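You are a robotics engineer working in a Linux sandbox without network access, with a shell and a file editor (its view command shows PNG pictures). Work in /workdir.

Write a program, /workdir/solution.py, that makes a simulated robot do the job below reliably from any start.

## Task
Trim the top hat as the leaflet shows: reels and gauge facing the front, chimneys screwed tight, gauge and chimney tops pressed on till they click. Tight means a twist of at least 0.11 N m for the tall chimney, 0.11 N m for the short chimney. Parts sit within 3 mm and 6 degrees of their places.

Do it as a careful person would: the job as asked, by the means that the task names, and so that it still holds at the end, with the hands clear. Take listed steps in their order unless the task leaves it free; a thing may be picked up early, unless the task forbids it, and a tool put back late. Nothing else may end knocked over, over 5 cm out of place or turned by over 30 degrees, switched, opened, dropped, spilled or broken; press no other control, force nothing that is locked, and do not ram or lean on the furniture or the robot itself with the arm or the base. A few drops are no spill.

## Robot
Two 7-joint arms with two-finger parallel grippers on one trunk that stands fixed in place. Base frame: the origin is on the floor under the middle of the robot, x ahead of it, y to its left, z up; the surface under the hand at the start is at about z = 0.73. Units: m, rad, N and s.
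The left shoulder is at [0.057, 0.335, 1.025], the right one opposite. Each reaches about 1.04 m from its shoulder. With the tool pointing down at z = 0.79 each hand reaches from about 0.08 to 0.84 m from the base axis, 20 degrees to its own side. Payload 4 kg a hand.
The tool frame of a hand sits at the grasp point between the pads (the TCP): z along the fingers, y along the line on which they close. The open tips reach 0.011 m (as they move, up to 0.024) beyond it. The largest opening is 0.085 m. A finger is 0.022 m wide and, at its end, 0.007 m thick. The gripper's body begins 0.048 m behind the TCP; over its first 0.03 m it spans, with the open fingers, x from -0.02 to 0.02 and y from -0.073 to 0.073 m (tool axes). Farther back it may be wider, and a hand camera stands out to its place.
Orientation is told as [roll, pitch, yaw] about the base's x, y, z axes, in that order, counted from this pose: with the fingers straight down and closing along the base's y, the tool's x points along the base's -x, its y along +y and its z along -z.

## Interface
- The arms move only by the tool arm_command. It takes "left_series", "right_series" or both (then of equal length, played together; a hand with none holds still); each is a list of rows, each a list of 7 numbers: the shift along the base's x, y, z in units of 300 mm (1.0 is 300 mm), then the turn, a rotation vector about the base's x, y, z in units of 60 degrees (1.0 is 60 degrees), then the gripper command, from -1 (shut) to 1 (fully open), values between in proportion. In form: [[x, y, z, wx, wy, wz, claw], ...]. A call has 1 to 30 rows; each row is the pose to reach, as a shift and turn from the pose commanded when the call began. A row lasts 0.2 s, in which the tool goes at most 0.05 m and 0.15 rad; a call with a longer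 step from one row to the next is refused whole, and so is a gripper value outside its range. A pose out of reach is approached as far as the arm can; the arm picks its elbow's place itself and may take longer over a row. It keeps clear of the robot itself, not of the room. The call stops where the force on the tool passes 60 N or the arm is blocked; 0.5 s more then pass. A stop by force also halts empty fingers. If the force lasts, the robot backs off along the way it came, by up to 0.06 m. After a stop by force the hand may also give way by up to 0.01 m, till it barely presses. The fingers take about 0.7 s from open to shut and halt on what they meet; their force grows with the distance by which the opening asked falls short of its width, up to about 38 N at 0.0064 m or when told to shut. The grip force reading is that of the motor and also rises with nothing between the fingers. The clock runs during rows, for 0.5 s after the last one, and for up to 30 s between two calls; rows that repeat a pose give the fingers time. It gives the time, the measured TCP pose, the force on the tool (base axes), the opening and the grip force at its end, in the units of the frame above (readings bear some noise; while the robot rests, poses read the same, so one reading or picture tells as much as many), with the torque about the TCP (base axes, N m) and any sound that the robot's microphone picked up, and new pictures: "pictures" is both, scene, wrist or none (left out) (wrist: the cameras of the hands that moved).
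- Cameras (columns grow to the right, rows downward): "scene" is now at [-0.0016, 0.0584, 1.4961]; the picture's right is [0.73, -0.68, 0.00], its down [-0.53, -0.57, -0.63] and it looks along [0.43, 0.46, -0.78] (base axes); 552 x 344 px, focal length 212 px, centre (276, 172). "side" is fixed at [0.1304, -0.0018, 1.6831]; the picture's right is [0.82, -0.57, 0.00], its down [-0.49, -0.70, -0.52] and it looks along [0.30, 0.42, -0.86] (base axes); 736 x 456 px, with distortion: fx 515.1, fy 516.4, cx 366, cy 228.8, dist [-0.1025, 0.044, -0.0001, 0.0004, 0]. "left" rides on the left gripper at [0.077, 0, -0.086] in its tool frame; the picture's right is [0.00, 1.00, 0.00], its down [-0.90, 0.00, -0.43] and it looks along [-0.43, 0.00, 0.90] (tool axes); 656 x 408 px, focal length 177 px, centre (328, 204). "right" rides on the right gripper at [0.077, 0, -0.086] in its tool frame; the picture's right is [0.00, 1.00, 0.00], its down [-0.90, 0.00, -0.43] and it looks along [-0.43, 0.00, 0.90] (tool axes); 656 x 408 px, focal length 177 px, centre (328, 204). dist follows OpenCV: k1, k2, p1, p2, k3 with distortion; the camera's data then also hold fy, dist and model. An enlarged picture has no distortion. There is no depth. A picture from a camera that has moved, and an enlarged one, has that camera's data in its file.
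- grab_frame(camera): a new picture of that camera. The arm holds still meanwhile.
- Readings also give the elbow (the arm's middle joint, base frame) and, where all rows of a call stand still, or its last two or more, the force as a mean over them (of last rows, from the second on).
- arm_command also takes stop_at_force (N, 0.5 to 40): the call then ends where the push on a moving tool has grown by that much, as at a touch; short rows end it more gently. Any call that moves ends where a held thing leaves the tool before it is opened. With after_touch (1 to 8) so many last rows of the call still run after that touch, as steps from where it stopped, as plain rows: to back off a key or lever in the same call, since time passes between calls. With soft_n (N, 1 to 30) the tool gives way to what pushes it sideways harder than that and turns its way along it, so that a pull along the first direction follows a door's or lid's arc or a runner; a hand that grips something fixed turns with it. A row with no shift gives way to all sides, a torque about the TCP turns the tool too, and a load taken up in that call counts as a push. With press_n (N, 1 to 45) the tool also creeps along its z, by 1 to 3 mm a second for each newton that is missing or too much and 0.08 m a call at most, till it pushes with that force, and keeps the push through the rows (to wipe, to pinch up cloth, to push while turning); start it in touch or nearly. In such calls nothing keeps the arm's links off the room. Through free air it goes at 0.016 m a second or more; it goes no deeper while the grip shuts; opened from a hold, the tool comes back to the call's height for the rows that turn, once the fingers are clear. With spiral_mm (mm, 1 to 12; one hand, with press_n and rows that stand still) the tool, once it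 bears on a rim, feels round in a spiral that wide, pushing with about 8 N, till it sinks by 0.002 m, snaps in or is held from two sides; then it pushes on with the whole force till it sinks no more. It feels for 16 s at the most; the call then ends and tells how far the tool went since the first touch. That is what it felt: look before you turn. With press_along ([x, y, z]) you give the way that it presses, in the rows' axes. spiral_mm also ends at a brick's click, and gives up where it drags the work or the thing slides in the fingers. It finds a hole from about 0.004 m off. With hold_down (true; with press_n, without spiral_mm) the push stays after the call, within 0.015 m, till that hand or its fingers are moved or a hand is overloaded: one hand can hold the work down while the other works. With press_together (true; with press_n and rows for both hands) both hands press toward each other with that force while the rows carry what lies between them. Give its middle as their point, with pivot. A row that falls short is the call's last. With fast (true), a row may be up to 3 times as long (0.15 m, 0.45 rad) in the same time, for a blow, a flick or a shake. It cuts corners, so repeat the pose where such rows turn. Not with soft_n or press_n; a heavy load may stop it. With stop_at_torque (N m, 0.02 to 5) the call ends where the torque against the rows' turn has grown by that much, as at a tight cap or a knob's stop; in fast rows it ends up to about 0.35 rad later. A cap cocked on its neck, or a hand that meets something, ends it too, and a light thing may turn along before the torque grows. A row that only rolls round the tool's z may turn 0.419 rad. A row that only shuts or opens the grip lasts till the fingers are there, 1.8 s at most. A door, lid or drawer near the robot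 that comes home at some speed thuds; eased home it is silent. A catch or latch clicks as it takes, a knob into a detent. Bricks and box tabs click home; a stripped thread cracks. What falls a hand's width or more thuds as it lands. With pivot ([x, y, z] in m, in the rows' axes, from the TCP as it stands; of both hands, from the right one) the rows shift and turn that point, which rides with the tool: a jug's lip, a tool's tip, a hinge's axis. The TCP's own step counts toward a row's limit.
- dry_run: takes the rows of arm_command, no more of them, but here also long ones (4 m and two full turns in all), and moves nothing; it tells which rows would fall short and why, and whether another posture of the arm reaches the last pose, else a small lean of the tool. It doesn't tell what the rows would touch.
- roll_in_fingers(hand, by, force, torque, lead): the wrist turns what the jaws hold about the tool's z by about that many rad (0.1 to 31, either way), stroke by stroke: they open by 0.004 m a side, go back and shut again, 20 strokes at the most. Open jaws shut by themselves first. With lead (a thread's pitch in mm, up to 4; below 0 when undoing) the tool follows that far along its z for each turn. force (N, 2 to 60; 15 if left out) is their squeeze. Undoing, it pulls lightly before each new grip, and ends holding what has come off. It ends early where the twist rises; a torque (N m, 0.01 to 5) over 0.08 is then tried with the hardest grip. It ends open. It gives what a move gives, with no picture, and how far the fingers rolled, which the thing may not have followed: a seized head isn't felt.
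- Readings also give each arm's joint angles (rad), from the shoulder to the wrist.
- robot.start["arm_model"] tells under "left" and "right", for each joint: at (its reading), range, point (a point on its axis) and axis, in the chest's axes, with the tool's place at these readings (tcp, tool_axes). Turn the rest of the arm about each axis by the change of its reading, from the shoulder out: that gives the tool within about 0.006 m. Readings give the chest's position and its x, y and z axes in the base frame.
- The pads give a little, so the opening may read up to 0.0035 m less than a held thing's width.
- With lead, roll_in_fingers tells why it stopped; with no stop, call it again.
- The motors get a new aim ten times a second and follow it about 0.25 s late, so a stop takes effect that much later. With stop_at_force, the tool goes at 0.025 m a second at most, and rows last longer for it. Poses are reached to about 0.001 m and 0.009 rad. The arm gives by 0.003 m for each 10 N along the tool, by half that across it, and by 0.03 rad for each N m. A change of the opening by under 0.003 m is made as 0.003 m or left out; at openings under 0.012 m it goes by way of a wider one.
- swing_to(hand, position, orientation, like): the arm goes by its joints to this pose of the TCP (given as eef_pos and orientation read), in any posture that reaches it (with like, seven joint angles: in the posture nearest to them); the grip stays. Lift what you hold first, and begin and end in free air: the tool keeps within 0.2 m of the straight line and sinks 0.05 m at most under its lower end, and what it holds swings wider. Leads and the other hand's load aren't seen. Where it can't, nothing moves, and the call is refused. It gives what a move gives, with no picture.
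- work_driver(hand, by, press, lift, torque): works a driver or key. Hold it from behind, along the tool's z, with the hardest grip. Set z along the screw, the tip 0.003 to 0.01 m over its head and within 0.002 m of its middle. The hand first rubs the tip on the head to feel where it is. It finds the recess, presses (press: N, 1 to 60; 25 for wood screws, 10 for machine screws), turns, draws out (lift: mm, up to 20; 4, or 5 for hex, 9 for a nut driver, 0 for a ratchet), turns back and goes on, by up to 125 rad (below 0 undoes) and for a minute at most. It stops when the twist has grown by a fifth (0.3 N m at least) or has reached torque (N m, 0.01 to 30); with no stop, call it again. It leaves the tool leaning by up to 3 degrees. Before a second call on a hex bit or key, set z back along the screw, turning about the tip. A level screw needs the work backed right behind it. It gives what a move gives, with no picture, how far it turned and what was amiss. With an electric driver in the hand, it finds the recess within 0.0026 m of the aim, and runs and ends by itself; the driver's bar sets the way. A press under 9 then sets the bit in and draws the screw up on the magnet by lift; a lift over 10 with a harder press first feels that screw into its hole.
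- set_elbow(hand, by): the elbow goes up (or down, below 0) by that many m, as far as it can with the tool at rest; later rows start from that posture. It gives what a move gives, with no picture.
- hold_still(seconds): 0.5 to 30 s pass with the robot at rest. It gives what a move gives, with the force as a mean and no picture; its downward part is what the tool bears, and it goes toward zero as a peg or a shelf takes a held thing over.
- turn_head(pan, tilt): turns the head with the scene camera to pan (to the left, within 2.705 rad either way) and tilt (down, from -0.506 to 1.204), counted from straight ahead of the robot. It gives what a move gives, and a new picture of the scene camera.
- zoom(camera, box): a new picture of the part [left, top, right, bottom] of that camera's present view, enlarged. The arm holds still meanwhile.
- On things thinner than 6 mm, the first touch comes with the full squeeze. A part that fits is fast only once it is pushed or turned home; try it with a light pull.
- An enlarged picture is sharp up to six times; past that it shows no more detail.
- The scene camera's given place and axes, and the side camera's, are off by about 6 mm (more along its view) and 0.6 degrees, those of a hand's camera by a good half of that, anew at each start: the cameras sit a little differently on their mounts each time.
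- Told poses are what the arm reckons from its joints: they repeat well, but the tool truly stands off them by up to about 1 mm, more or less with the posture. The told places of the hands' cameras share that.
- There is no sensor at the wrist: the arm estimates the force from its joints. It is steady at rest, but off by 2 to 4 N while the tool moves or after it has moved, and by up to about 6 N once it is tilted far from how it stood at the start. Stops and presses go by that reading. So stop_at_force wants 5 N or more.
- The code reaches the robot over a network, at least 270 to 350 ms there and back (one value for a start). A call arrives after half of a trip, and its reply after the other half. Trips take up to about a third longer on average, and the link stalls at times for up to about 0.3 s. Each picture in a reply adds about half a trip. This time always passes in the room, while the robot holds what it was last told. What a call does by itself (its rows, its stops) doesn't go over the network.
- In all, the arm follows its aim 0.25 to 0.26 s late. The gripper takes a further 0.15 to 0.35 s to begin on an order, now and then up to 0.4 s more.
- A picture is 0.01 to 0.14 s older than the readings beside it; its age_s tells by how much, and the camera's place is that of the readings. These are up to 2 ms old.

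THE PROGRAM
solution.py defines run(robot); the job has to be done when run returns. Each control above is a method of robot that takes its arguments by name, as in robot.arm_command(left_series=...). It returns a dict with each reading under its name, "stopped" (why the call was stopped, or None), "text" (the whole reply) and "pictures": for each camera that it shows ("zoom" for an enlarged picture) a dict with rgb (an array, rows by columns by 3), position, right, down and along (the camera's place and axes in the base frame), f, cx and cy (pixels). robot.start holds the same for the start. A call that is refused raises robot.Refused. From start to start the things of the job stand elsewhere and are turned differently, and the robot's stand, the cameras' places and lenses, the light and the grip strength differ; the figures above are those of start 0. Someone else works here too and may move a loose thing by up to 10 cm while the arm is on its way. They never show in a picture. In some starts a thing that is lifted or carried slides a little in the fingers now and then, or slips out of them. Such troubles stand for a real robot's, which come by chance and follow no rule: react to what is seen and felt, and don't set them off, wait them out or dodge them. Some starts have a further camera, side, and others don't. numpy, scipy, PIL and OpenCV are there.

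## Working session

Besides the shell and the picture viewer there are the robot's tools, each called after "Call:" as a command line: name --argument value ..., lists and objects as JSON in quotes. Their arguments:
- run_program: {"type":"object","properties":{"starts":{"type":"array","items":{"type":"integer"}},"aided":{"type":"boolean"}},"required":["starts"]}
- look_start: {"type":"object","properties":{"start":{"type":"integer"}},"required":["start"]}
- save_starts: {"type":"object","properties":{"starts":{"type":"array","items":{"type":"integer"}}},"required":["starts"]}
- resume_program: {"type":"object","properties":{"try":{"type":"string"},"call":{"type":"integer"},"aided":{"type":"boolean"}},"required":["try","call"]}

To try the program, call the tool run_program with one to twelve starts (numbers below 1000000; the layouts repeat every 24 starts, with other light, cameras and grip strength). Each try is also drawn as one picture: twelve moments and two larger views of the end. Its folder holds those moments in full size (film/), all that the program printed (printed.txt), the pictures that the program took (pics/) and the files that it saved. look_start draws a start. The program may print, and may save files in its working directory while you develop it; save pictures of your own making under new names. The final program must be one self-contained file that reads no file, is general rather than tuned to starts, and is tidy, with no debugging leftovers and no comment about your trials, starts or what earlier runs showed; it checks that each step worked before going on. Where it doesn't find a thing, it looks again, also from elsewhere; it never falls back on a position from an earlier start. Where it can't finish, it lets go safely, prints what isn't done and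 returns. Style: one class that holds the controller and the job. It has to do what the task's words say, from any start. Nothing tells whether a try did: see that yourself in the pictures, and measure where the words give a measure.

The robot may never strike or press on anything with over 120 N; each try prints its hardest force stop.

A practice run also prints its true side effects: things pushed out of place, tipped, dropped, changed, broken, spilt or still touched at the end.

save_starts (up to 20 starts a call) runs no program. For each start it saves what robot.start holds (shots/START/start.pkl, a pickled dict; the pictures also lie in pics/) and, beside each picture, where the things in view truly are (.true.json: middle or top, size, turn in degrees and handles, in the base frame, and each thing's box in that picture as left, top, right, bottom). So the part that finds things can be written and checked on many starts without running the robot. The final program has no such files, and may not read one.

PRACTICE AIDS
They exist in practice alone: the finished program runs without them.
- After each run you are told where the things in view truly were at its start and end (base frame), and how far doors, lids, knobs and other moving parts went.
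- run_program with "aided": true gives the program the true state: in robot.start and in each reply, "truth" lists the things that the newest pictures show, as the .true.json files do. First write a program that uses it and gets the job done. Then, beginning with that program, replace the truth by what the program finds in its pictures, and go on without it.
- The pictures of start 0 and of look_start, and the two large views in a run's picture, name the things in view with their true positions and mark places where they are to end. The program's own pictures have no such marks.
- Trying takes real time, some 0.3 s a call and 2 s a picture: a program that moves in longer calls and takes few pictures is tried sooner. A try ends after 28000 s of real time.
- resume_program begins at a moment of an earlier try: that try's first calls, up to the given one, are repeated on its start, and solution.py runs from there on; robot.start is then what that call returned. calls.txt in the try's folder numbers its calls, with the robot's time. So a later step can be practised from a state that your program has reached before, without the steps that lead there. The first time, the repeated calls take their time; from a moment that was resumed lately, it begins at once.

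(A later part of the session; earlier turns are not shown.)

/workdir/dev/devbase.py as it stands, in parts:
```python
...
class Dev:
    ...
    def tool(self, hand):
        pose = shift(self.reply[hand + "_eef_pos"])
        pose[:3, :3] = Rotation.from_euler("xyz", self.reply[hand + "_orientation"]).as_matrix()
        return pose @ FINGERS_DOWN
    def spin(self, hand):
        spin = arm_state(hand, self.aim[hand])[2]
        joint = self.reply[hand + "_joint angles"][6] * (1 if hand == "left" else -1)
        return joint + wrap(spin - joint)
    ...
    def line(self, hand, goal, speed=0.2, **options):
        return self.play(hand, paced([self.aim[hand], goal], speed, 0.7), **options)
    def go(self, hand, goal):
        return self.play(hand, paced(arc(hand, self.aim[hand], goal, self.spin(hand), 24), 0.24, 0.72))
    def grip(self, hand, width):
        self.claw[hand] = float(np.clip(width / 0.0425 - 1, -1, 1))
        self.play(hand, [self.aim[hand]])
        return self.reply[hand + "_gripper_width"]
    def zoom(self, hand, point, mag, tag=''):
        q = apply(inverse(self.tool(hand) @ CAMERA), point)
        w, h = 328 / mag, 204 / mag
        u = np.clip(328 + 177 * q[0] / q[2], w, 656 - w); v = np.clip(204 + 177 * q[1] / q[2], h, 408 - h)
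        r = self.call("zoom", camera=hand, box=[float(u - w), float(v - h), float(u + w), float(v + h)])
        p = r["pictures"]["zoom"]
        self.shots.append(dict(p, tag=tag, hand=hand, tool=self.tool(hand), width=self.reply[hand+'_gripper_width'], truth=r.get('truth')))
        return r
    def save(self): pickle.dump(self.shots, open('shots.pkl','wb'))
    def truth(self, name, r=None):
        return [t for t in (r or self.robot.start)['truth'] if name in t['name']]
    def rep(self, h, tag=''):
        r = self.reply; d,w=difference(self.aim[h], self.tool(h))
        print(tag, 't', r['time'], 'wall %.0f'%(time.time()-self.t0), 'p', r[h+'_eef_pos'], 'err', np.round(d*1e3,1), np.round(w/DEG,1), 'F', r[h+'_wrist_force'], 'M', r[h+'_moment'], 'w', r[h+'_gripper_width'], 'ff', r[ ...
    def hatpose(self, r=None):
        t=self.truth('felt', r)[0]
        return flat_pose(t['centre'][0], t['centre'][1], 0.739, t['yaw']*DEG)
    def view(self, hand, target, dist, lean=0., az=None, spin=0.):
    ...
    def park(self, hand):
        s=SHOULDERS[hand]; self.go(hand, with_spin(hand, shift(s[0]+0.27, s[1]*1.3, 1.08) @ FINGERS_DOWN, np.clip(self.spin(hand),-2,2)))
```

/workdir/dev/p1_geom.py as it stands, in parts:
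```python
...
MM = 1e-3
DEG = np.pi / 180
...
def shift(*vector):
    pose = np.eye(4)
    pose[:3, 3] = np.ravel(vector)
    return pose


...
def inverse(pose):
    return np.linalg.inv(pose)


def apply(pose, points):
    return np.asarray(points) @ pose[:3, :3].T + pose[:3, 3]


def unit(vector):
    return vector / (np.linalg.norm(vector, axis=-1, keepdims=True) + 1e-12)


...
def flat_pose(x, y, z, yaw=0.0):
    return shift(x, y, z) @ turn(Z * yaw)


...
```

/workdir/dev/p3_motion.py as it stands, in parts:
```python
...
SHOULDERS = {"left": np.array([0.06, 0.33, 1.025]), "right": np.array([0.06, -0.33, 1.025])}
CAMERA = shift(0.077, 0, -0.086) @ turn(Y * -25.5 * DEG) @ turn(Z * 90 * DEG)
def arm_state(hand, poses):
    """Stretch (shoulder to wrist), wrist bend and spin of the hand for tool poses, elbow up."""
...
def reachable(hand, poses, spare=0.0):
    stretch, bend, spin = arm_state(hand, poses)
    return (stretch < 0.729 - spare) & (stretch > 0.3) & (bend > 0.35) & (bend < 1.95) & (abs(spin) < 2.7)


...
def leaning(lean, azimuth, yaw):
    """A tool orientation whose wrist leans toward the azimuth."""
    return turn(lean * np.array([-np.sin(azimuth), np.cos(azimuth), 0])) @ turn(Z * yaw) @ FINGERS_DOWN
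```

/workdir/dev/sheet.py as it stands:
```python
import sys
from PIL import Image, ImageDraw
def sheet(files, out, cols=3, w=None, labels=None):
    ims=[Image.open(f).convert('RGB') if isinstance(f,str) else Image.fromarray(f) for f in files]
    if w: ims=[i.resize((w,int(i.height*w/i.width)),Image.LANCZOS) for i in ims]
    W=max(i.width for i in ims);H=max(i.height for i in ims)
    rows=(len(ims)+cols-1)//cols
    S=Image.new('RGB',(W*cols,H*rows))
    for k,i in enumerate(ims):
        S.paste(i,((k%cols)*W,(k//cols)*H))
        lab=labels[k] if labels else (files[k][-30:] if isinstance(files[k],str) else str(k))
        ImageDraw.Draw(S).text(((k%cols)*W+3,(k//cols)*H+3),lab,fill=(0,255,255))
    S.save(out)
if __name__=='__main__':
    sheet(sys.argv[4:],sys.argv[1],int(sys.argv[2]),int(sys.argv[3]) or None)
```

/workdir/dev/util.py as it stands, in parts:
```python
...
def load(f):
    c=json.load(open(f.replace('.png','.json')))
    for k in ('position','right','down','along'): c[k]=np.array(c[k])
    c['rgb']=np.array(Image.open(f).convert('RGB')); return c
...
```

```bash
cd /workdir && cat dev/t3.py dev/lib0.py; python3 dev/sheet.py dev/a.png 4 420 runs/005_start0/pics/0{12,14,15,18,19,21,37,39,42,44,59,61,64,66,81,83,86,88}_zoom.png runs/005_start0/pics/1{03,05,08,10,24,27,29,32,45,48}_zoom.png
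```

```text
def run(robot):
    b=B(robot)
    T=np.array([0.42,0.10,1.03])
    v=np.array([0.3,-1,0]);v/=np.linalg.norm(v)
    R=camR(v,[0,0,1])
    lp=T-v*0.24-R@[0.077,0,-0.086]
    park=lp+[-0.05,0.4,0]
    b.move('right',[0.42,0.0,1.08],down(0))
    # ball: left hand brings it over
    c=np.array(b.truth('ball')[0]['centre']); 
    b.grip('left',0.045)
    b.move('left',[c[0],c[1],0.95],down(np.pi/2)); b.move('left',[c[0],c[1],0.762]); b.grip('left',0); b.rep('left','ball')
    b.move('left',[c[0],c[1],0.95]); b.move('left',[0.38,0.11,0.95],down(0)); b.move('left',[0.38,0.11,0.7715]); b.grip('left',0.045); b.move('left',[0.38,0.11,0.95]); b.grip('left',0.085)
    b.move('left',park,R); b.rep('left')
    for name,top,w in [('ball',0.006,0.05),('gauge',0.0,0.06),('feather',0.015,0.03),('crown',0.009,0.04)]:
        t=b.truth(name)[0]; c=np.array(t['centre']); c[2]=t['foot_top_z'][1]+top
        yaw=0
        if name=='ball': c=np.array([0.38,0.11,0.773])
        if name=='crown': c[0]-=0.019
        if name=='feather': yaw=np.pi/2; c[2]=0.85
        b.grip('right',w)
        b.move('right',[c[0],c[1],0.95],down(yaw)); b.move('right',c,None)
        b.grip('right',0); b.rep('right',name)
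        b.move('right',[c[0],c[1],0.95],None); b.rep('right',name)
        up=0.05 if name=='feather' else 0.02
        b.move('right',T+[0,0,up],down(0))
        b.zoom('right',T-[0,0,0.0],3)
        b.move('left',lp,R)
        mg=6 if name not in('feather','crown') else 4
        b.zoom('left',T+[0,0,-0.01],mg)
        b.move('right',T+[0,0,up],down(np.pi/2))
        b.zoom('left',T+[0,0,-0.01],mg)
        b.move('right',T+[0,-0.02,up],down(np.pi/2,0.9))
        b.zoom('left',T+[0,0,-0.0],mg)
        b.move('left',park,R)
        b.move('right',[c[0],c[1],0.95],down(yaw)); b.move('right',c+[0,0,0.001],None); b.grip('right',w); b.move('right',[c[0],c[1],0.95],None)
    # the hand itself
    b.move('right',[0.42,-0.05,1.0],down(0))
    R2=camR([0,-1,0],[0,0,1])
    b.move('left',np.array([0.42,0.3,1.08])-R2@[0.077,0,-0.086],R2)
    b.move('left',np.array([0.42,0.3,1.08])-R2@[0.077,0,-0.086],camR([0,-1,0],[0,0,1]))
    b.grip('right',0.085)
    b.zoom('scene',[0.42,-0.05,1.08],2.5,b.call('turn_head',pan=-0.1,tilt=0.8)['pictures']['scene'])
    R3=camR([0,-1,-0.5],[0,0,1])
    b.move('left',np.array([0.42,0.3,1.09])-R3@[0.077,0,-0.086],R3)
    b.zoom('left',[0.42,-0.05,1.09],2.2)
    b.move('right',[0.42,-0.05,1.0],down(np.pi/2))
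    b.zoom('left',[0.42,-0.05,1.09],2.2)
    b.grip('right',0.027)
    b.zoom('left',[0.42,-0.05,1.09],2.2)
import numpy as np, pickle, cv2
from scipy.spatial.transform import Rotation as Rot
R0=np.diag([-1.,1,-1])
def rz(a): return Rot.from_euler('z',a).as_matrix()
def down(yaw,pitch=0.):
    return rz(yaw)@Rot.from_euler('y',pitch).as_matrix()@R0
class B:
    def __init__(s,robot):
        s.r=robot; s.last=robot.start; s.claw={'left':1.,'right':1.}
        for h in s.claw:
            w=s.last[h+'_gripper_width']
            s.claw[h]=-1. if s.last[h+'_finger_force']>8 else min(1,w/0.0425-1)
    def call(s,name,**k):
        r=getattr(s.r,name)(**k)
        if 'left_eef_pos' in r: s.last=r
        return r
    def pose(s,h):
        return np.array(s.last[h+'_eef_pos']),Rot.from_euler('xyz',s.last[h+'_orientation']).as_matrix()@R0
    def rows(s,h,p,R,step=0.04,turn=0.13,claw=None):
        p0,Rc=s.pose(h)
        d=np.array(p)-p0; w=Rot.from_matrix((Rc if R is None else R)@Rc.T).as_rotvec()
        n=max(1,int(np.ceil(max(np.linalg.norm(d)/step,np.linalg.norm(w)/turn))))
        c=s.claw[h] if claw is None else claw
        return [list(d*k/n/0.3)+list(w*k/n/(np.pi/3))+[c] for k in range(1,n+1)]
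    def move(s,h,p,R=None,step=0.04,turn=0.13,**k):
        while True:
            rows=s.rows(h,p,R,step,turn)
            r=s.call('arm_command',**{h+'_series':rows[:30]},**k)
            if len(rows)<=30 or r['stopped']: break
        e=np.linalg.norm(s.pose(h)[0]-p)
        if r['stopped'] or e>0.002: print('move',h,np.round(p,4),'->',s.pose(h)[0],r['stopped'])
        return r
    def grip(s,h,w):
        s.claw[h]=float(np.clip(w/0.0425-1,-1,1))
        return s.call('arm_command',**{h+'_series':[[0]*6+[s.claw[h]]]})
    def zoom(s,cam,pt,mag,base=None):
        c=s.cam(cam) if base is None else base
        d=np.array(pt)-c['position']; z=d@c['along']
        u=c['cx']+c['f']*(d@c['right'])/z; v=c['cy']+c['f']*(d@c['down'])/z
        W,H=c['size'] if 'size' in c else c['rgb'].shape[1::-1]
        w,h=W/mag/2,H/mag/2
        u=np.clip(u,w,W-w);v=np.clip(v,h,H-h)
        return s.call('zoom',camera=cam,box=[float(u-w),float(v-h),float(u+w),float(v+h)])['pictures']['zoom']
    def cam(s,h):
        p,R=s.pose(h)
        return dict(position=p+R@[0.077,0,-0.086],right=R@[0,1,0],down=R@[-0.9026,0,-0.4305],along=R@[-0.4305,0,0.9026],f=177,cx=328,cy=204,size=(656,408))
    def aim(s,h,pt,dist,yaw,pitch=0.,lead=0.):
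        """camera axis (turned by lead about picture right) through pt"""
        R=down(yaw,pitch); a=np.radians(25.5)-lead
        al=R@[-np.sin(a),0,np.cos(a)]
        return s.move(h,np.array(pt)-al*dist-R@[0.077,0,-0.086],R)
    def truth(s,name):
        return [t for t in s.r.start['truth'] if name in t['name']]
    def rep(s,h,tag=''):
        r=s.last
        print(tag,'t',r['time'],'p',r[h+'_eef_pos'],'o',r[h+'_orientation'],'F',r[h+'_wrist_force'],'M',r[h+'_moment'],'w',r[h+'_gripper_width'],'ff',r[h+'_finger_force'],'stop',r['stopped'],'|',' '.join(l for l in r['text'].split('\n') if not l.startswith(('left_','right_','time','chest','head'))))
def camR(view,downv):
    a=np.array(view,float);a/=np.linalg.norm(a); d=np.array(downv,float); d-=a*(d@a); d/=np.linalg.norm(d); r=np.cross(d,a)
    C=np.array([[0,1,0],[-0.9026,0,-0.4305],[-0.4305,0,0.9026]]).T
    return Rot.from_matrix(np.array([r,d,a]).T@C.T).as_matrix()
```

View /workdir/dev/a.png

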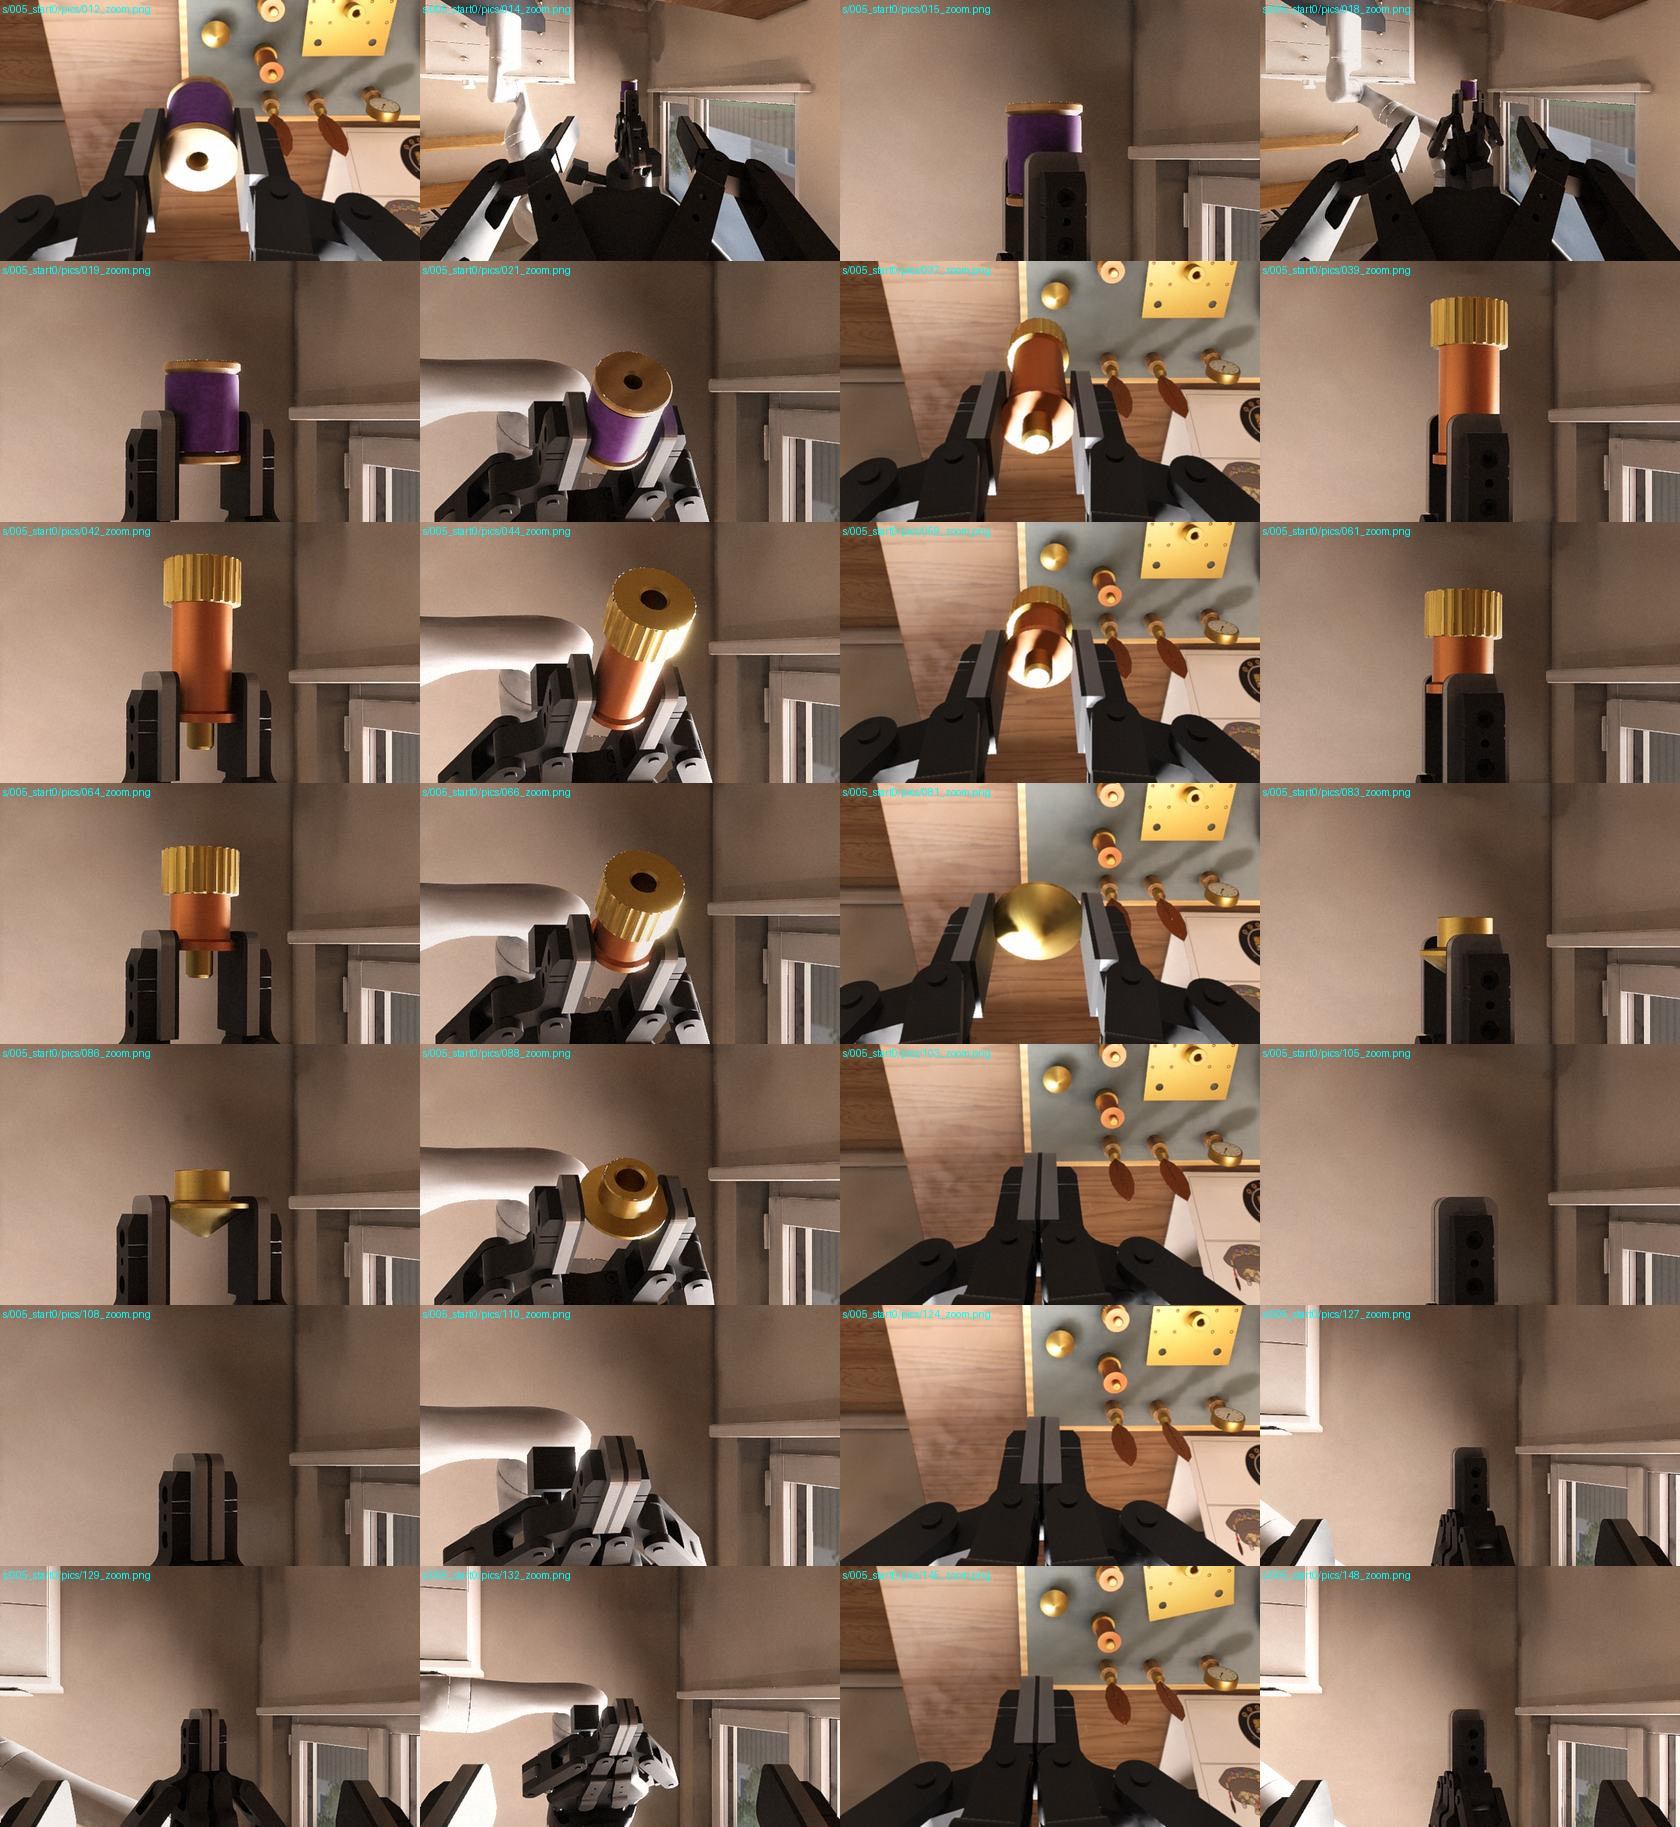

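```bash
cd /workdir && python3 dev/sheet.py dev/a.png 4 420 runs/006_start0/pics/0{25,28,30,33,49,51,54,56,71,74,77,79,94,96,99}_zoom.png runs/006_start0/pics/101_zoom.png; cat runs/006_start0/printed.txt | cut -c1-260 | head -30
```

```text
move left [0.266 0.521 0.95 ] -> [0.3023 0.5125 1.0405] None
ball t 9.8 p [0.266, 0.5209, 0.763] o [-0.005, -0.009, 0.579] F [0.4, 0.6, 1.7] M [0.18, -0.12, 0.13] w 0.0216 ff 37.7 stop None | left joints allow a turn about the tool's z of: [6.283, -1.396]
move left [0.38   0.11   0.7715] -> [0.3792 0.1102 0.8836] None
 t 29.9 p [0.3337, 0.6232, 1.0633] o [-0.007, -1.126, -1.274] F [-1.4, 2.9, -2.0] M [-0.14, -0.26, 0.33] w 0.0848 ff 0.1 stop None | left joints allow a turn about the tool's z of: [5.061, -2.269]
ball t 36.9 p [0.3807, 0.1094, 0.7732] o [-0.002, 0.002, 0.0] F [2.5, -0.3, -0.4] M [0.34, 0.42, 0.06] w 0.0 ff 29.9 stop None | right joints allow a turn about the tool's z of: [6.109, -1.571]
ball t 38.8 p [0.3797, 0.1103, 0.9509] o [0.0, 0.0, 0.0] F [0.8, 0.2, 0.8] M [-0.03, 0.19, 0.01] w 0.0 ff 30.2 stop None | right joints allow a turn about the tool's z of: [5.934, -1.396]
move right [0.42 0.08 1.05] -> [0.4178 0.0992 1.0489] None
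move right [0.57 0.32 0.95] -> [0.4834 0.2243 0.9495] None
move right [0.57  0.32  0.799] -> [0.4866 0.2277 0.9414] None
gauge t 70.5 p [0.4865, 0.2277, 0.9415] o [0.005, -0.009, -0.004] F [0.1, -0.2, 0.5] M [0.09, 0.02, 0.05] w 0.0 ff 27.5 stop None | right joints allow a turn about the tool's z of: [5.236, -0.873]
move right [0.57 0.32 0.95] -> [0.4871 0.2282 0.9415] None
gauge t 71.7 p [0.4871, 0.2282, 0.9415] o [0.007, -0.01, -0.004] F [0.2, 0.0, 0.5] M [0.12, 0.06, 0.0] w 0.0 ff 27.4 stop None | right hand out of reach, approached as far as the arm can: row 1 (row 1: joint 4 at its end (1 is at the shoulder); short by 0.03 m
move right [0.42 0.1  1.05] -> [0.4185 0.0991 1.049 ] None
move right [0.42 0.08 1.05] -> [0.4179 0.0985 1.0484] None
move right [0.57 0.32 0.95] -> [0.4829 0.1943 1.0056] None
move right [0.57 0.32 0.8 ] -> [0.484  0.1949 1.0036] None
move right [0.57 0.32 0.95] -> [0.4839 0.1949 1.0039] None
move right [0.575 0.245 0.95 ] -> [0.4866 0.1964 1.0008] None
move right [0.575 0.245 0.85 ] -> [0.4965 0.2018 0.9799] None
feather t 100.2 p [0.4965, 0.2018, 0.98] o [0.002, -0.007, 0.85] F [1.1, 1.6, -0.5] M [-0.18, 0.23, 0.01] w 0.0 ff 29.4 stop None | right joints allow a turn about the tool's z of: [6.109, 0.0]
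move right [0.575 0.245 0.95 ] -> [0.4965 0.2018 0.98  ] None
feather t 101.2 p [0.4965, 0.2018, 0.98] o [0.002, -0.007, 0.85] F [1.1, 1.6, -0.4] M [-0.18, 0.24, 0.0] w 0.0 ff 29.4 stop None | right hand out of reach, approached as far as the arm can: row 1 (row 1: joint 4, 7 at its end (1 is at the shoulder); short by 0
move right [0.42 0.08 1.08] -> [0.4184 0.0992 1.0796] None
move right [0.575 0.245 0.95 ] -> [0.4202 0.1016 1.0764] None
move right [0.575 0.245 0.851] -> [0.4278 0.1098 1.0617] None
move right [0.575 0.245 0.95 ] -> [0.4326 0.1143 1.0557] None
move right [0.457 0.275 0.95 ] -> [0.4503 0.2379 0.9733] None
crown t 128.3 p [0.4579, 0.2744, 0.7671] o [0.003, -0.003, 0.312] F [2.7, -0.2, -0.2] M [0.17, 0.54, 0.18] w 0.02 ff 38.0 stop None | right joints allow a turn about the tool's z of: [5.236, -0.698]
move right [0.457 0.275 0.95 ] -> [0.4562 0.2743 0.8649] None
crown t 129.9 p [0.4562, 0.2743, 0.8649] o [0.007, -0.007, 0.313] F [2.0, 1.2, -0.9] M [-0.07, 0.38, 0.04] w 0.02 ff 37.8 stop None | right hand out of reach, approached as far as the arm can: row 3 (row 3: joint 4 at its end (1 is at the shoulder); short by 0
```

View /workdir/dev/a.png

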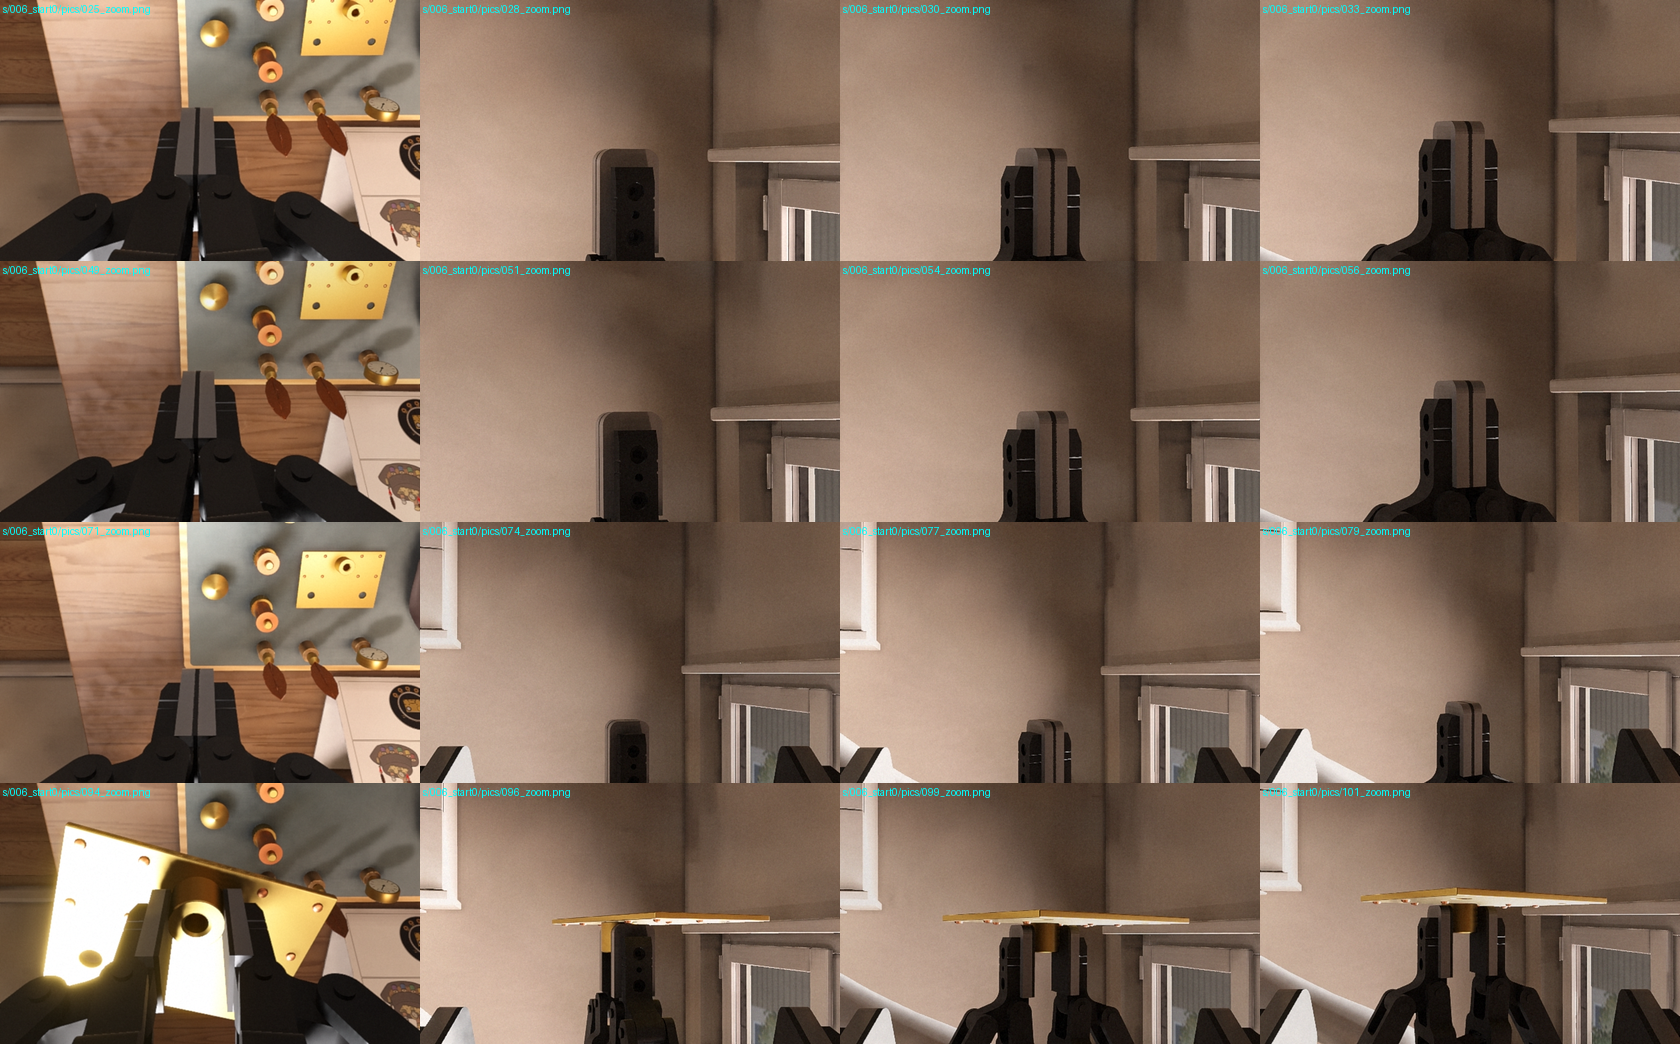

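```bash
cd /workdir && cat >> dev/devbase.py <<'E'
    def eye(self, hand, target, cam, spin=None, maxlean=80):
        """tool pose with the camera at cam, seeing target"""
        target=np.array(target); cam=np.array(cam); best=None
        az0=np.arctan2(*(SHOULDERS[hand]-cam)[1::-1]); s0=self.spin(hand)
        for lean in np.arange(0,maxlean+1,10)*DEG:
          for da in ((0,) if lean==0 else (-1.2,-0.8,-0.4,0,0.4,0.8,1.2)):
            for yaw in np.arange(0,360,15)*DEG:
                T=leaning(lean,az0+da,yaw); T[:3,3]=cam-T[:3,:3]@CAMERA[:3,3]
                if not reachable(hand,T,0.005): continue
                q=unit(apply(inverse(T@CAMERA),target)); sp=arm_state(hand,T)[2]
                ang=np.arccos(q@unit(np.array([0,-0.3,1])))
                c=ang*3+lean*0.3+abs(sp-s0)*0.15+(5 if T[2,3]<0.88 else 0)
                if best is None or c<best[0]: best=(c,T)
        return best[1] if best else None
    def look(self, hand, target, cam, mags, tag):
        T=self.eye(hand,target,cam)
        if T is None: print('no eye',tag); return
        self.go(hand,T)
        for m in np.atleast_1d(mags): self.zoom(hand,target,m,tag)
    def down(self, hand, p, yaw, lean=0):
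        """vertical tool at p, closing line at yaw (or opposite), nearest spin"""
        az=np.arctan2(*(SHOULDERS[hand]-p)[1::-1])
        c=[shift(p)@leaning(lean,az,yaw-np.pi/2+k*np.pi) for k in (0,1)]
        return min(c,key=lambda T: abs(arm_state(hand,T)[2]))
E
cat > dev/t5.py <<'E'
def run(robot):
    b=Dev(robot); H=b.hatpose(); P=lambda *p: apply(H,np.array(p)*MM)
    b.park('right')
    top=P(0,10,96)
    b.go('left',b.view('left',top,0.25,0,None,np.clip(b.spin('left'),-2,2)))
    for d in ((0,0,220),(-110,-60,170),(110,-60,170),(0,-170,120),(0,60,200)):
        b.look('left',top,top+H[:3,:3]@d*MM,2.2,'hat')
    b.look('left',P(0,20,100),P(0,-150,200),[4],'studs')
    for x in (-100,100):
        b.look('left',P(x,222,40),P(x,130,210),[5],'leaf')
    bd=np.array(b.truth('hatband')[0]['centre']); B=flat_pose(*bd[:2],0.739,b.truth('hatband')[0]['yaw']*DEG)
    for d in ((0,0,270),(0,-170,170),(150,-60,190),(-150,-60,190),(0,100,220)):
        b.look('left',bd,bd+H[:3,:3]@d*MM,2.0,'band')
    for x,y in ((0,-100),(85,60),(-85,60)):
        b.zoom('left',apply(B,[x*MM,y*MM,0.02]),6,'bandpart')
    b.go('left',b.view('left',top,0.3,0,None,0))
    pl=np.array(b.truth('plate')[0]['centre'])
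    for d in ((0,0,200),(0,-110,170)):
        b.look('left',pl,pl+H[:3,:3]@d*MM,4,'plate')
    b.zoom('left',P(250,125,50),3,'holders')
    T=np.array([0.42,0.22,1.0])
    for name,depth,w in (('gauge',0.018,0.05),('feather',0.03,0.03),('ball',0.010,0.05)):
        t=b.truth(name)[0]; p=np.array([*t['centre'][:2],t['foot_top_z'][1]-depth+0.024])
        G=b.down('left',p,(t['yaw']+90)*DEG)
        b.grip('left',w); b.go('left',shift(0,0,0.1)@G); b.line('left',shift(0,0,0.04)@G); b.zoom('left',p-Z*0.03,4,name+'pre'); b.line('left',G,0.1); b.grip('left',0); b.rep('left',name)
        b.line('left',shift(0,0,0.07)@G,0.08); b.zoom('left',p+Z*0.03,3.5,name+'held')
        b.line('left',shift(0,0,0.12)@G)
        cam=T+np.array([-0.09,-0.17,-0.03])
        for k in (0,1):
            Q=b.down('left',T+Z*(0.07 if name=='feather' else 0.03),np.arctan2(0.17,0.09)+k*np.pi/2); b.go('left',Q)
            if k==0: b.look('right',T,cam,[],'')
            b.zoom('right',T,3.5 if name=='feather' else 6,name+'side'); b.shots[-1]['other']=b.tool('left')
        b.park('right')
        b.go('left',shift(0,0,0.12)@G); b.line('left',shift(0,0,0.03)@G); b.line('left',G,0.03,stop_at_force=10); b.rep('left',name); b.grip('left',w); b.line('left',shift(0,0,0.12)@G)
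    b.save()
E
cat dev/p1_geom.py dev/p3_motion.py dev/devbase.py dev/t5.py > solution.py; python3 -c "import solution"
```

```text
(no output)
```

Call:
run_program --starts '[6]' --aided true

```text
start 6: the program ran to its end; ended at 213 s after 101 calls; force stops 0; side effects: none; picture: runs/008_start6/film.png
truly, at the start (base frame, m): felt top hat middle [0.45, 0.5, 0.794], turned -90.0 degrees; leather hatband middle [0.431, 0.821, 0.756], turned -156.0 degrees; red thread reel middle [0.325, 0.23, 0.757], turned -90.0 degrees; yellow thread reel middle [0.325, 0.35, 0.757], turned -90.0 degrees; green thread reel middle [0.33, 0.17, 0.757], turned -90.0 degrees; blue thread reel middle [0.325, 0.29, 0.757], turned -90.0 degrees; purple thread reel middle [0.385, 0.195, 0.757], turned -90.0 degrees; copper feather middle [0.575, 0.245, 0.8], turned -90.0 degrees; copper feather middle [0.575, 0.185, 0.8], turned -90.0 degrees; crown plate middle [0.476, 0.275, 0.748], turned -90.0 degrees; tall chimney middle [0.51, 0.175, 0.773], turned -90.0 degrees; cone cowl middle [0.265, 0.148, 0.744], turned -86.0 degrees; short chimney middle [0.445, 0.175, 0.762], turned -90.0 degrees; ball whistle middle [0.261, 0.235, 0.743], turned 4.0 degrees; steam gauge middle [0.57, 0.32, 0.769], turned -90.0 degrees; grey project board middle [0.45, 0.5, 0.746], turned -90.0 degrees
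truly, at the end (base frame, m): felt top hat middle [0.45, 0.5, 0.794], turned -90.0 degrees; leather hatband middle [0.431, 0.821, 0.756], turned -156.0 degrees; red thread reel middle [0.325, 0.23, 0.757], turned -90.0 degrees; yellow thread reel middle [0.325, 0.35, 0.757], turned -90.0 degrees; green thread reel middle [0.33, 0.17, 0.757], turned -90.0 degrees; blue thread reel middle [0.325, 0.29, 0.757], turned -90.0 degrees; purple thread reel middle [0.385, 0.195, 0.757], turned -90.0 degrees; copper feather middle [0.575, 0.245, 0.8], turned -90.0 degrees; copper feather middle [0.575, 0.185, 0.8], turned -90.0 degrees; crown plate middle [0.476, 0.275, 0.748], turned -90.0 degrees; tall chimney middle [0.51, 0.175, 0.773], turned -90.0 degrees; cone cowl middle [0.265, 0.148, 0.744], turned -86.0 degrees; short chimney middle [0.445, 0.175, 0.762], turned -90.0 degrees; ball whistle middle [0.261, 0.233, 0.743], turned 4.0 degrees; steam gauge middle [0.57, 0.321, 0.769], turned -90.0 degrees; grey project board middle [0.45, 0.5, 0.746], turned -90.0 degrees
] w 0.0139 ff 36.2 j3,7 -0.548 1.126 spin 1.55 |  
feather t 142.2 wall 147 p [0.5753, 0.245, 0.8547] err [ 0.3  0.  -0.3] [ 0.1 -0.2  0.3] F [0.5, -0.2, 0.4] M [0.08, 0.06, 0.11] w 0.0024 ff 30.2 j3,7 -0.567 1.042 spin 1.41 |  
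feather t 170.7 wall 190 p [0.5752, 0.2446, 0.855] err [ 0.2 -0.4  0. ] [-0.   0.1  0.1] F [1.3, -0.3, -0.4] M [0.19, 0.16, 0.08] w 0.0024 ff 29.9 j3,7 -0.674 0.981 spin 1.41 |  
  ! t 183.3 wall 204 p [0.2629, 0.2339, 0.777] err [0. 0. 0.] [0. 0. 0.] F [-0.3, 0.9, 1.1] M [-0.17, -0.03, 0.12] w 0.05 ff 0.0 j3,7 -1.501 -2.15 spin -0.49 |  left hand out of reach, approached as far as the arm can: row 4 (row 4: joint 4 at its end (1 is at the shoulder); short by 0.007 m and 0.0 rad)
ball t 184.9 wall 206 p [0.2633, 0.2341, 0.7795] err [0.4 0.2 2.5] [0. 0. 0.] F [1.1, 1.6, 9.2] M [-0.25, 0.28, 0.06] w 0.0 ff 25.5 j3,7 -1.508 -2.143 spin -0.49 |  
  ! t 186.1 wall 207 p [0.2619, 0.2349, 0.8096] err [0. 0. 0.] [0. 0. 0.] F [1.8, -0.4, 0.8] M [0.03, 0.34, -0.21] w 0.0 ff 29.2 j3,7 -1.607 -2.063 spin -0.50 | stopped in row 3 (left hand): the held thing left the tool; the commanded pose is now the measured one stopped in row 3 (left hand): the held thing left the tool; the commanded pose is now the measured one
  ! t 209.8 wall 231 p [0.2625, 0.2335, 0.7796] err [0. 0. 0.] [0. 0. 0.] F [0.9, 0.1, 4.5] M [-0.03, 0.4, 0.14] w 0.0 ff 26.0 j3,7 -1.506 -2.145 spin -0.50 | stopped in row 7 (left hand): the force on the tool changed by as much as was asked; the commanded pose now lies on the row's line, as far along as the tool got left hand out of reach, approached as far as the arm can: row 6 (row 6: joint 4 at its end (1 is at the shoulder); short by 0.006 m and 0.0 rad) stopped in row 7 (left hand): the force on the tool changed by as much as was asked; the commanded pose now lies on the row's line, as far along as the tool got
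ball t 209.8 wall 231 p [0.2625, 0.2335, 0.7796] err [0. 0. 0.] [0. 0. 0.] F [0.9, 0.1, 4.5] M [-0.03, 0.4, 0.14] w 0.0 ff 26.0 j3,7 -1.506 -2.145 spin -0.50 | stopped in row 7 (left hand): the force on the tool changed by as much as was asked; the commanded pose now lies on the row's line, as far along as the tool got left hand out of reach, approached as far as the arm can: row 6 (row 6: joint 4 at its end (1 is at the shoulder); short by 0.006 m and 0.0 rad) stopped in row 7 (left hand): the force on the tool changed by as much as was asked; the commanded pose now lies on the row's line, as far along as the tool got
```

```bash
cd /workdir && cat runs/008_start6/printed.txt | cut -c1-230 | head -8; python3 - <<'E'
import pickle,sys; sys.path.insert(0,'dev')
from sheet import sheet
S=pickle.load(open('runs/008_start6/shots.pkl','rb'))
print([(i,s['tag']) for i,s in enumerate(S)])
sheet([s['rgb'] for s in S[:16]],'dev/a.png',4,460,[f"{i} {s['tag']}" for i,s in enumerate(S)])
sheet([s['rgb'] for s in S[16:]],'dev/b.png',4,460,[f"{i+16} {s['tag']}" for i,s in enumerate(S[16:])])
E
```

```text
gauge t 99.1 wall 94 p [0.57, 0.3195, 0.8051] err [ 0.  -0.5  0.1] [-0.3 -0.2  0. ] F [0.1, 0.2, 0.9] M [-0.05, 0.14, 0.13] w 0.0139 ff 35.0 j3,7 -0.447 1.213 spin 1.55 |  
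gauge t 131.0 wall 133 p [0.57, 0.3196, 0.8051] err [ 0.  -0.4  0.1] [ 0.1 -0.2  0.3] F [-1.9, 1.3, 0.9] M [-0.12, -0.25, 0.05] w 0.0139 ff 36.2 j3,7 -0.548 1.126 spin 1.55 |  
feather t 142.2 wall 147 p [0.5753, 0.245, 0.8547] err [ 0.3  0.  -0.3] [ 0.1 -0.2  0.3] F [0.5, -0.2, 0.4] M [0.08, 0.06, 0.11] w 0.0024 ff 30.2 j3,7 -0.567 1.042 spin 1.41 |  
feather t 170.7 wall 190 p [0.5752, 0.2446, 0.855] err [ 0.2 -0.4  0. ] [-0.   0.1  0.1] F [1.3, -0.3, -0.4] M [0.19, 0.16, 0.08] w 0.0024 ff 29.9 j3,7 -0.674 0.981 spin 1.41 |  
  ! t 183.3 wall 204 p [0.2629, 0.2339, 0.777] err [0. 0. 0.] [0. 0. 0.] F [-0.3, 0.9, 1.1] M [-0.17, -0.03, 0.12] w 0.05 ff 0.0 j3,7 -1.501 -2.15 spin -0.49 |  left hand out of reach, approached as far as the arm can: row 4 (row 
ball t 184.9 wall 206 p [0.2633, 0.2341, 0.7795] err [0.4 0.2 2.5] [0. 0. 0.] F [1.1, 1.6, 9.2] M [-0.25, 0.28, 0.06] w 0.0 ff 25.5 j3,7 -1.508 -2.143 spin -0.49 |  
  ! t 186.1 wall 207 p [0.2619, 0.2349, 0.8096] err [0. 0. 0.] [0. 0. 0.] F [1.8, -0.4, 0.8] M [0.03, 0.34, -0.21] w 0.0 ff 29.2 j3,7 -1.607 -2.063 spin -0.50 | stopped in row 3 (left hand): the held thing left the tool; the comma
  ! t 209.8 wall 231 p [0.2625, 0.2335, 0.7796] err [0. 0. 0.] [0. 0. 0.] F [0.9, 0.1, 4.5] M [-0.03, 0.4, 0.14] w 0.0 ff 26.0 j3,7 -1.506 -2.145 spin -0.50 | stopped in row 7 (left hand): the force on the tool changed by as much 
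[(0, 'hat'), (1, 'hat'), (2, 'hat'), (3, 'hat'), (4, 'hat'), (5, 'studs'), (6, 'leaf'), (7, 'leaf'), (8, 'band'), (9, 'band'), (10, 'band'), (11, 'band'), (12, 'band'), (13, 'bandpart'), (14, 'bandpart'), (15, 'bandpart'), (16, 'plate'), (17, 'plate'), (18, 'holders'), (19, 'gaugepre'), (20, 'gaugeheld'), (21, 'gaugeside'), (22, 'gaugeside'), (23, 'featherpre'), (24, 'featherheld'), (25, 'featherside'), (26, 'featherside'), (27, 'ballpre'), (28, 'ballheld'), (29, 'ballside'), (30, 'ballside')]
```

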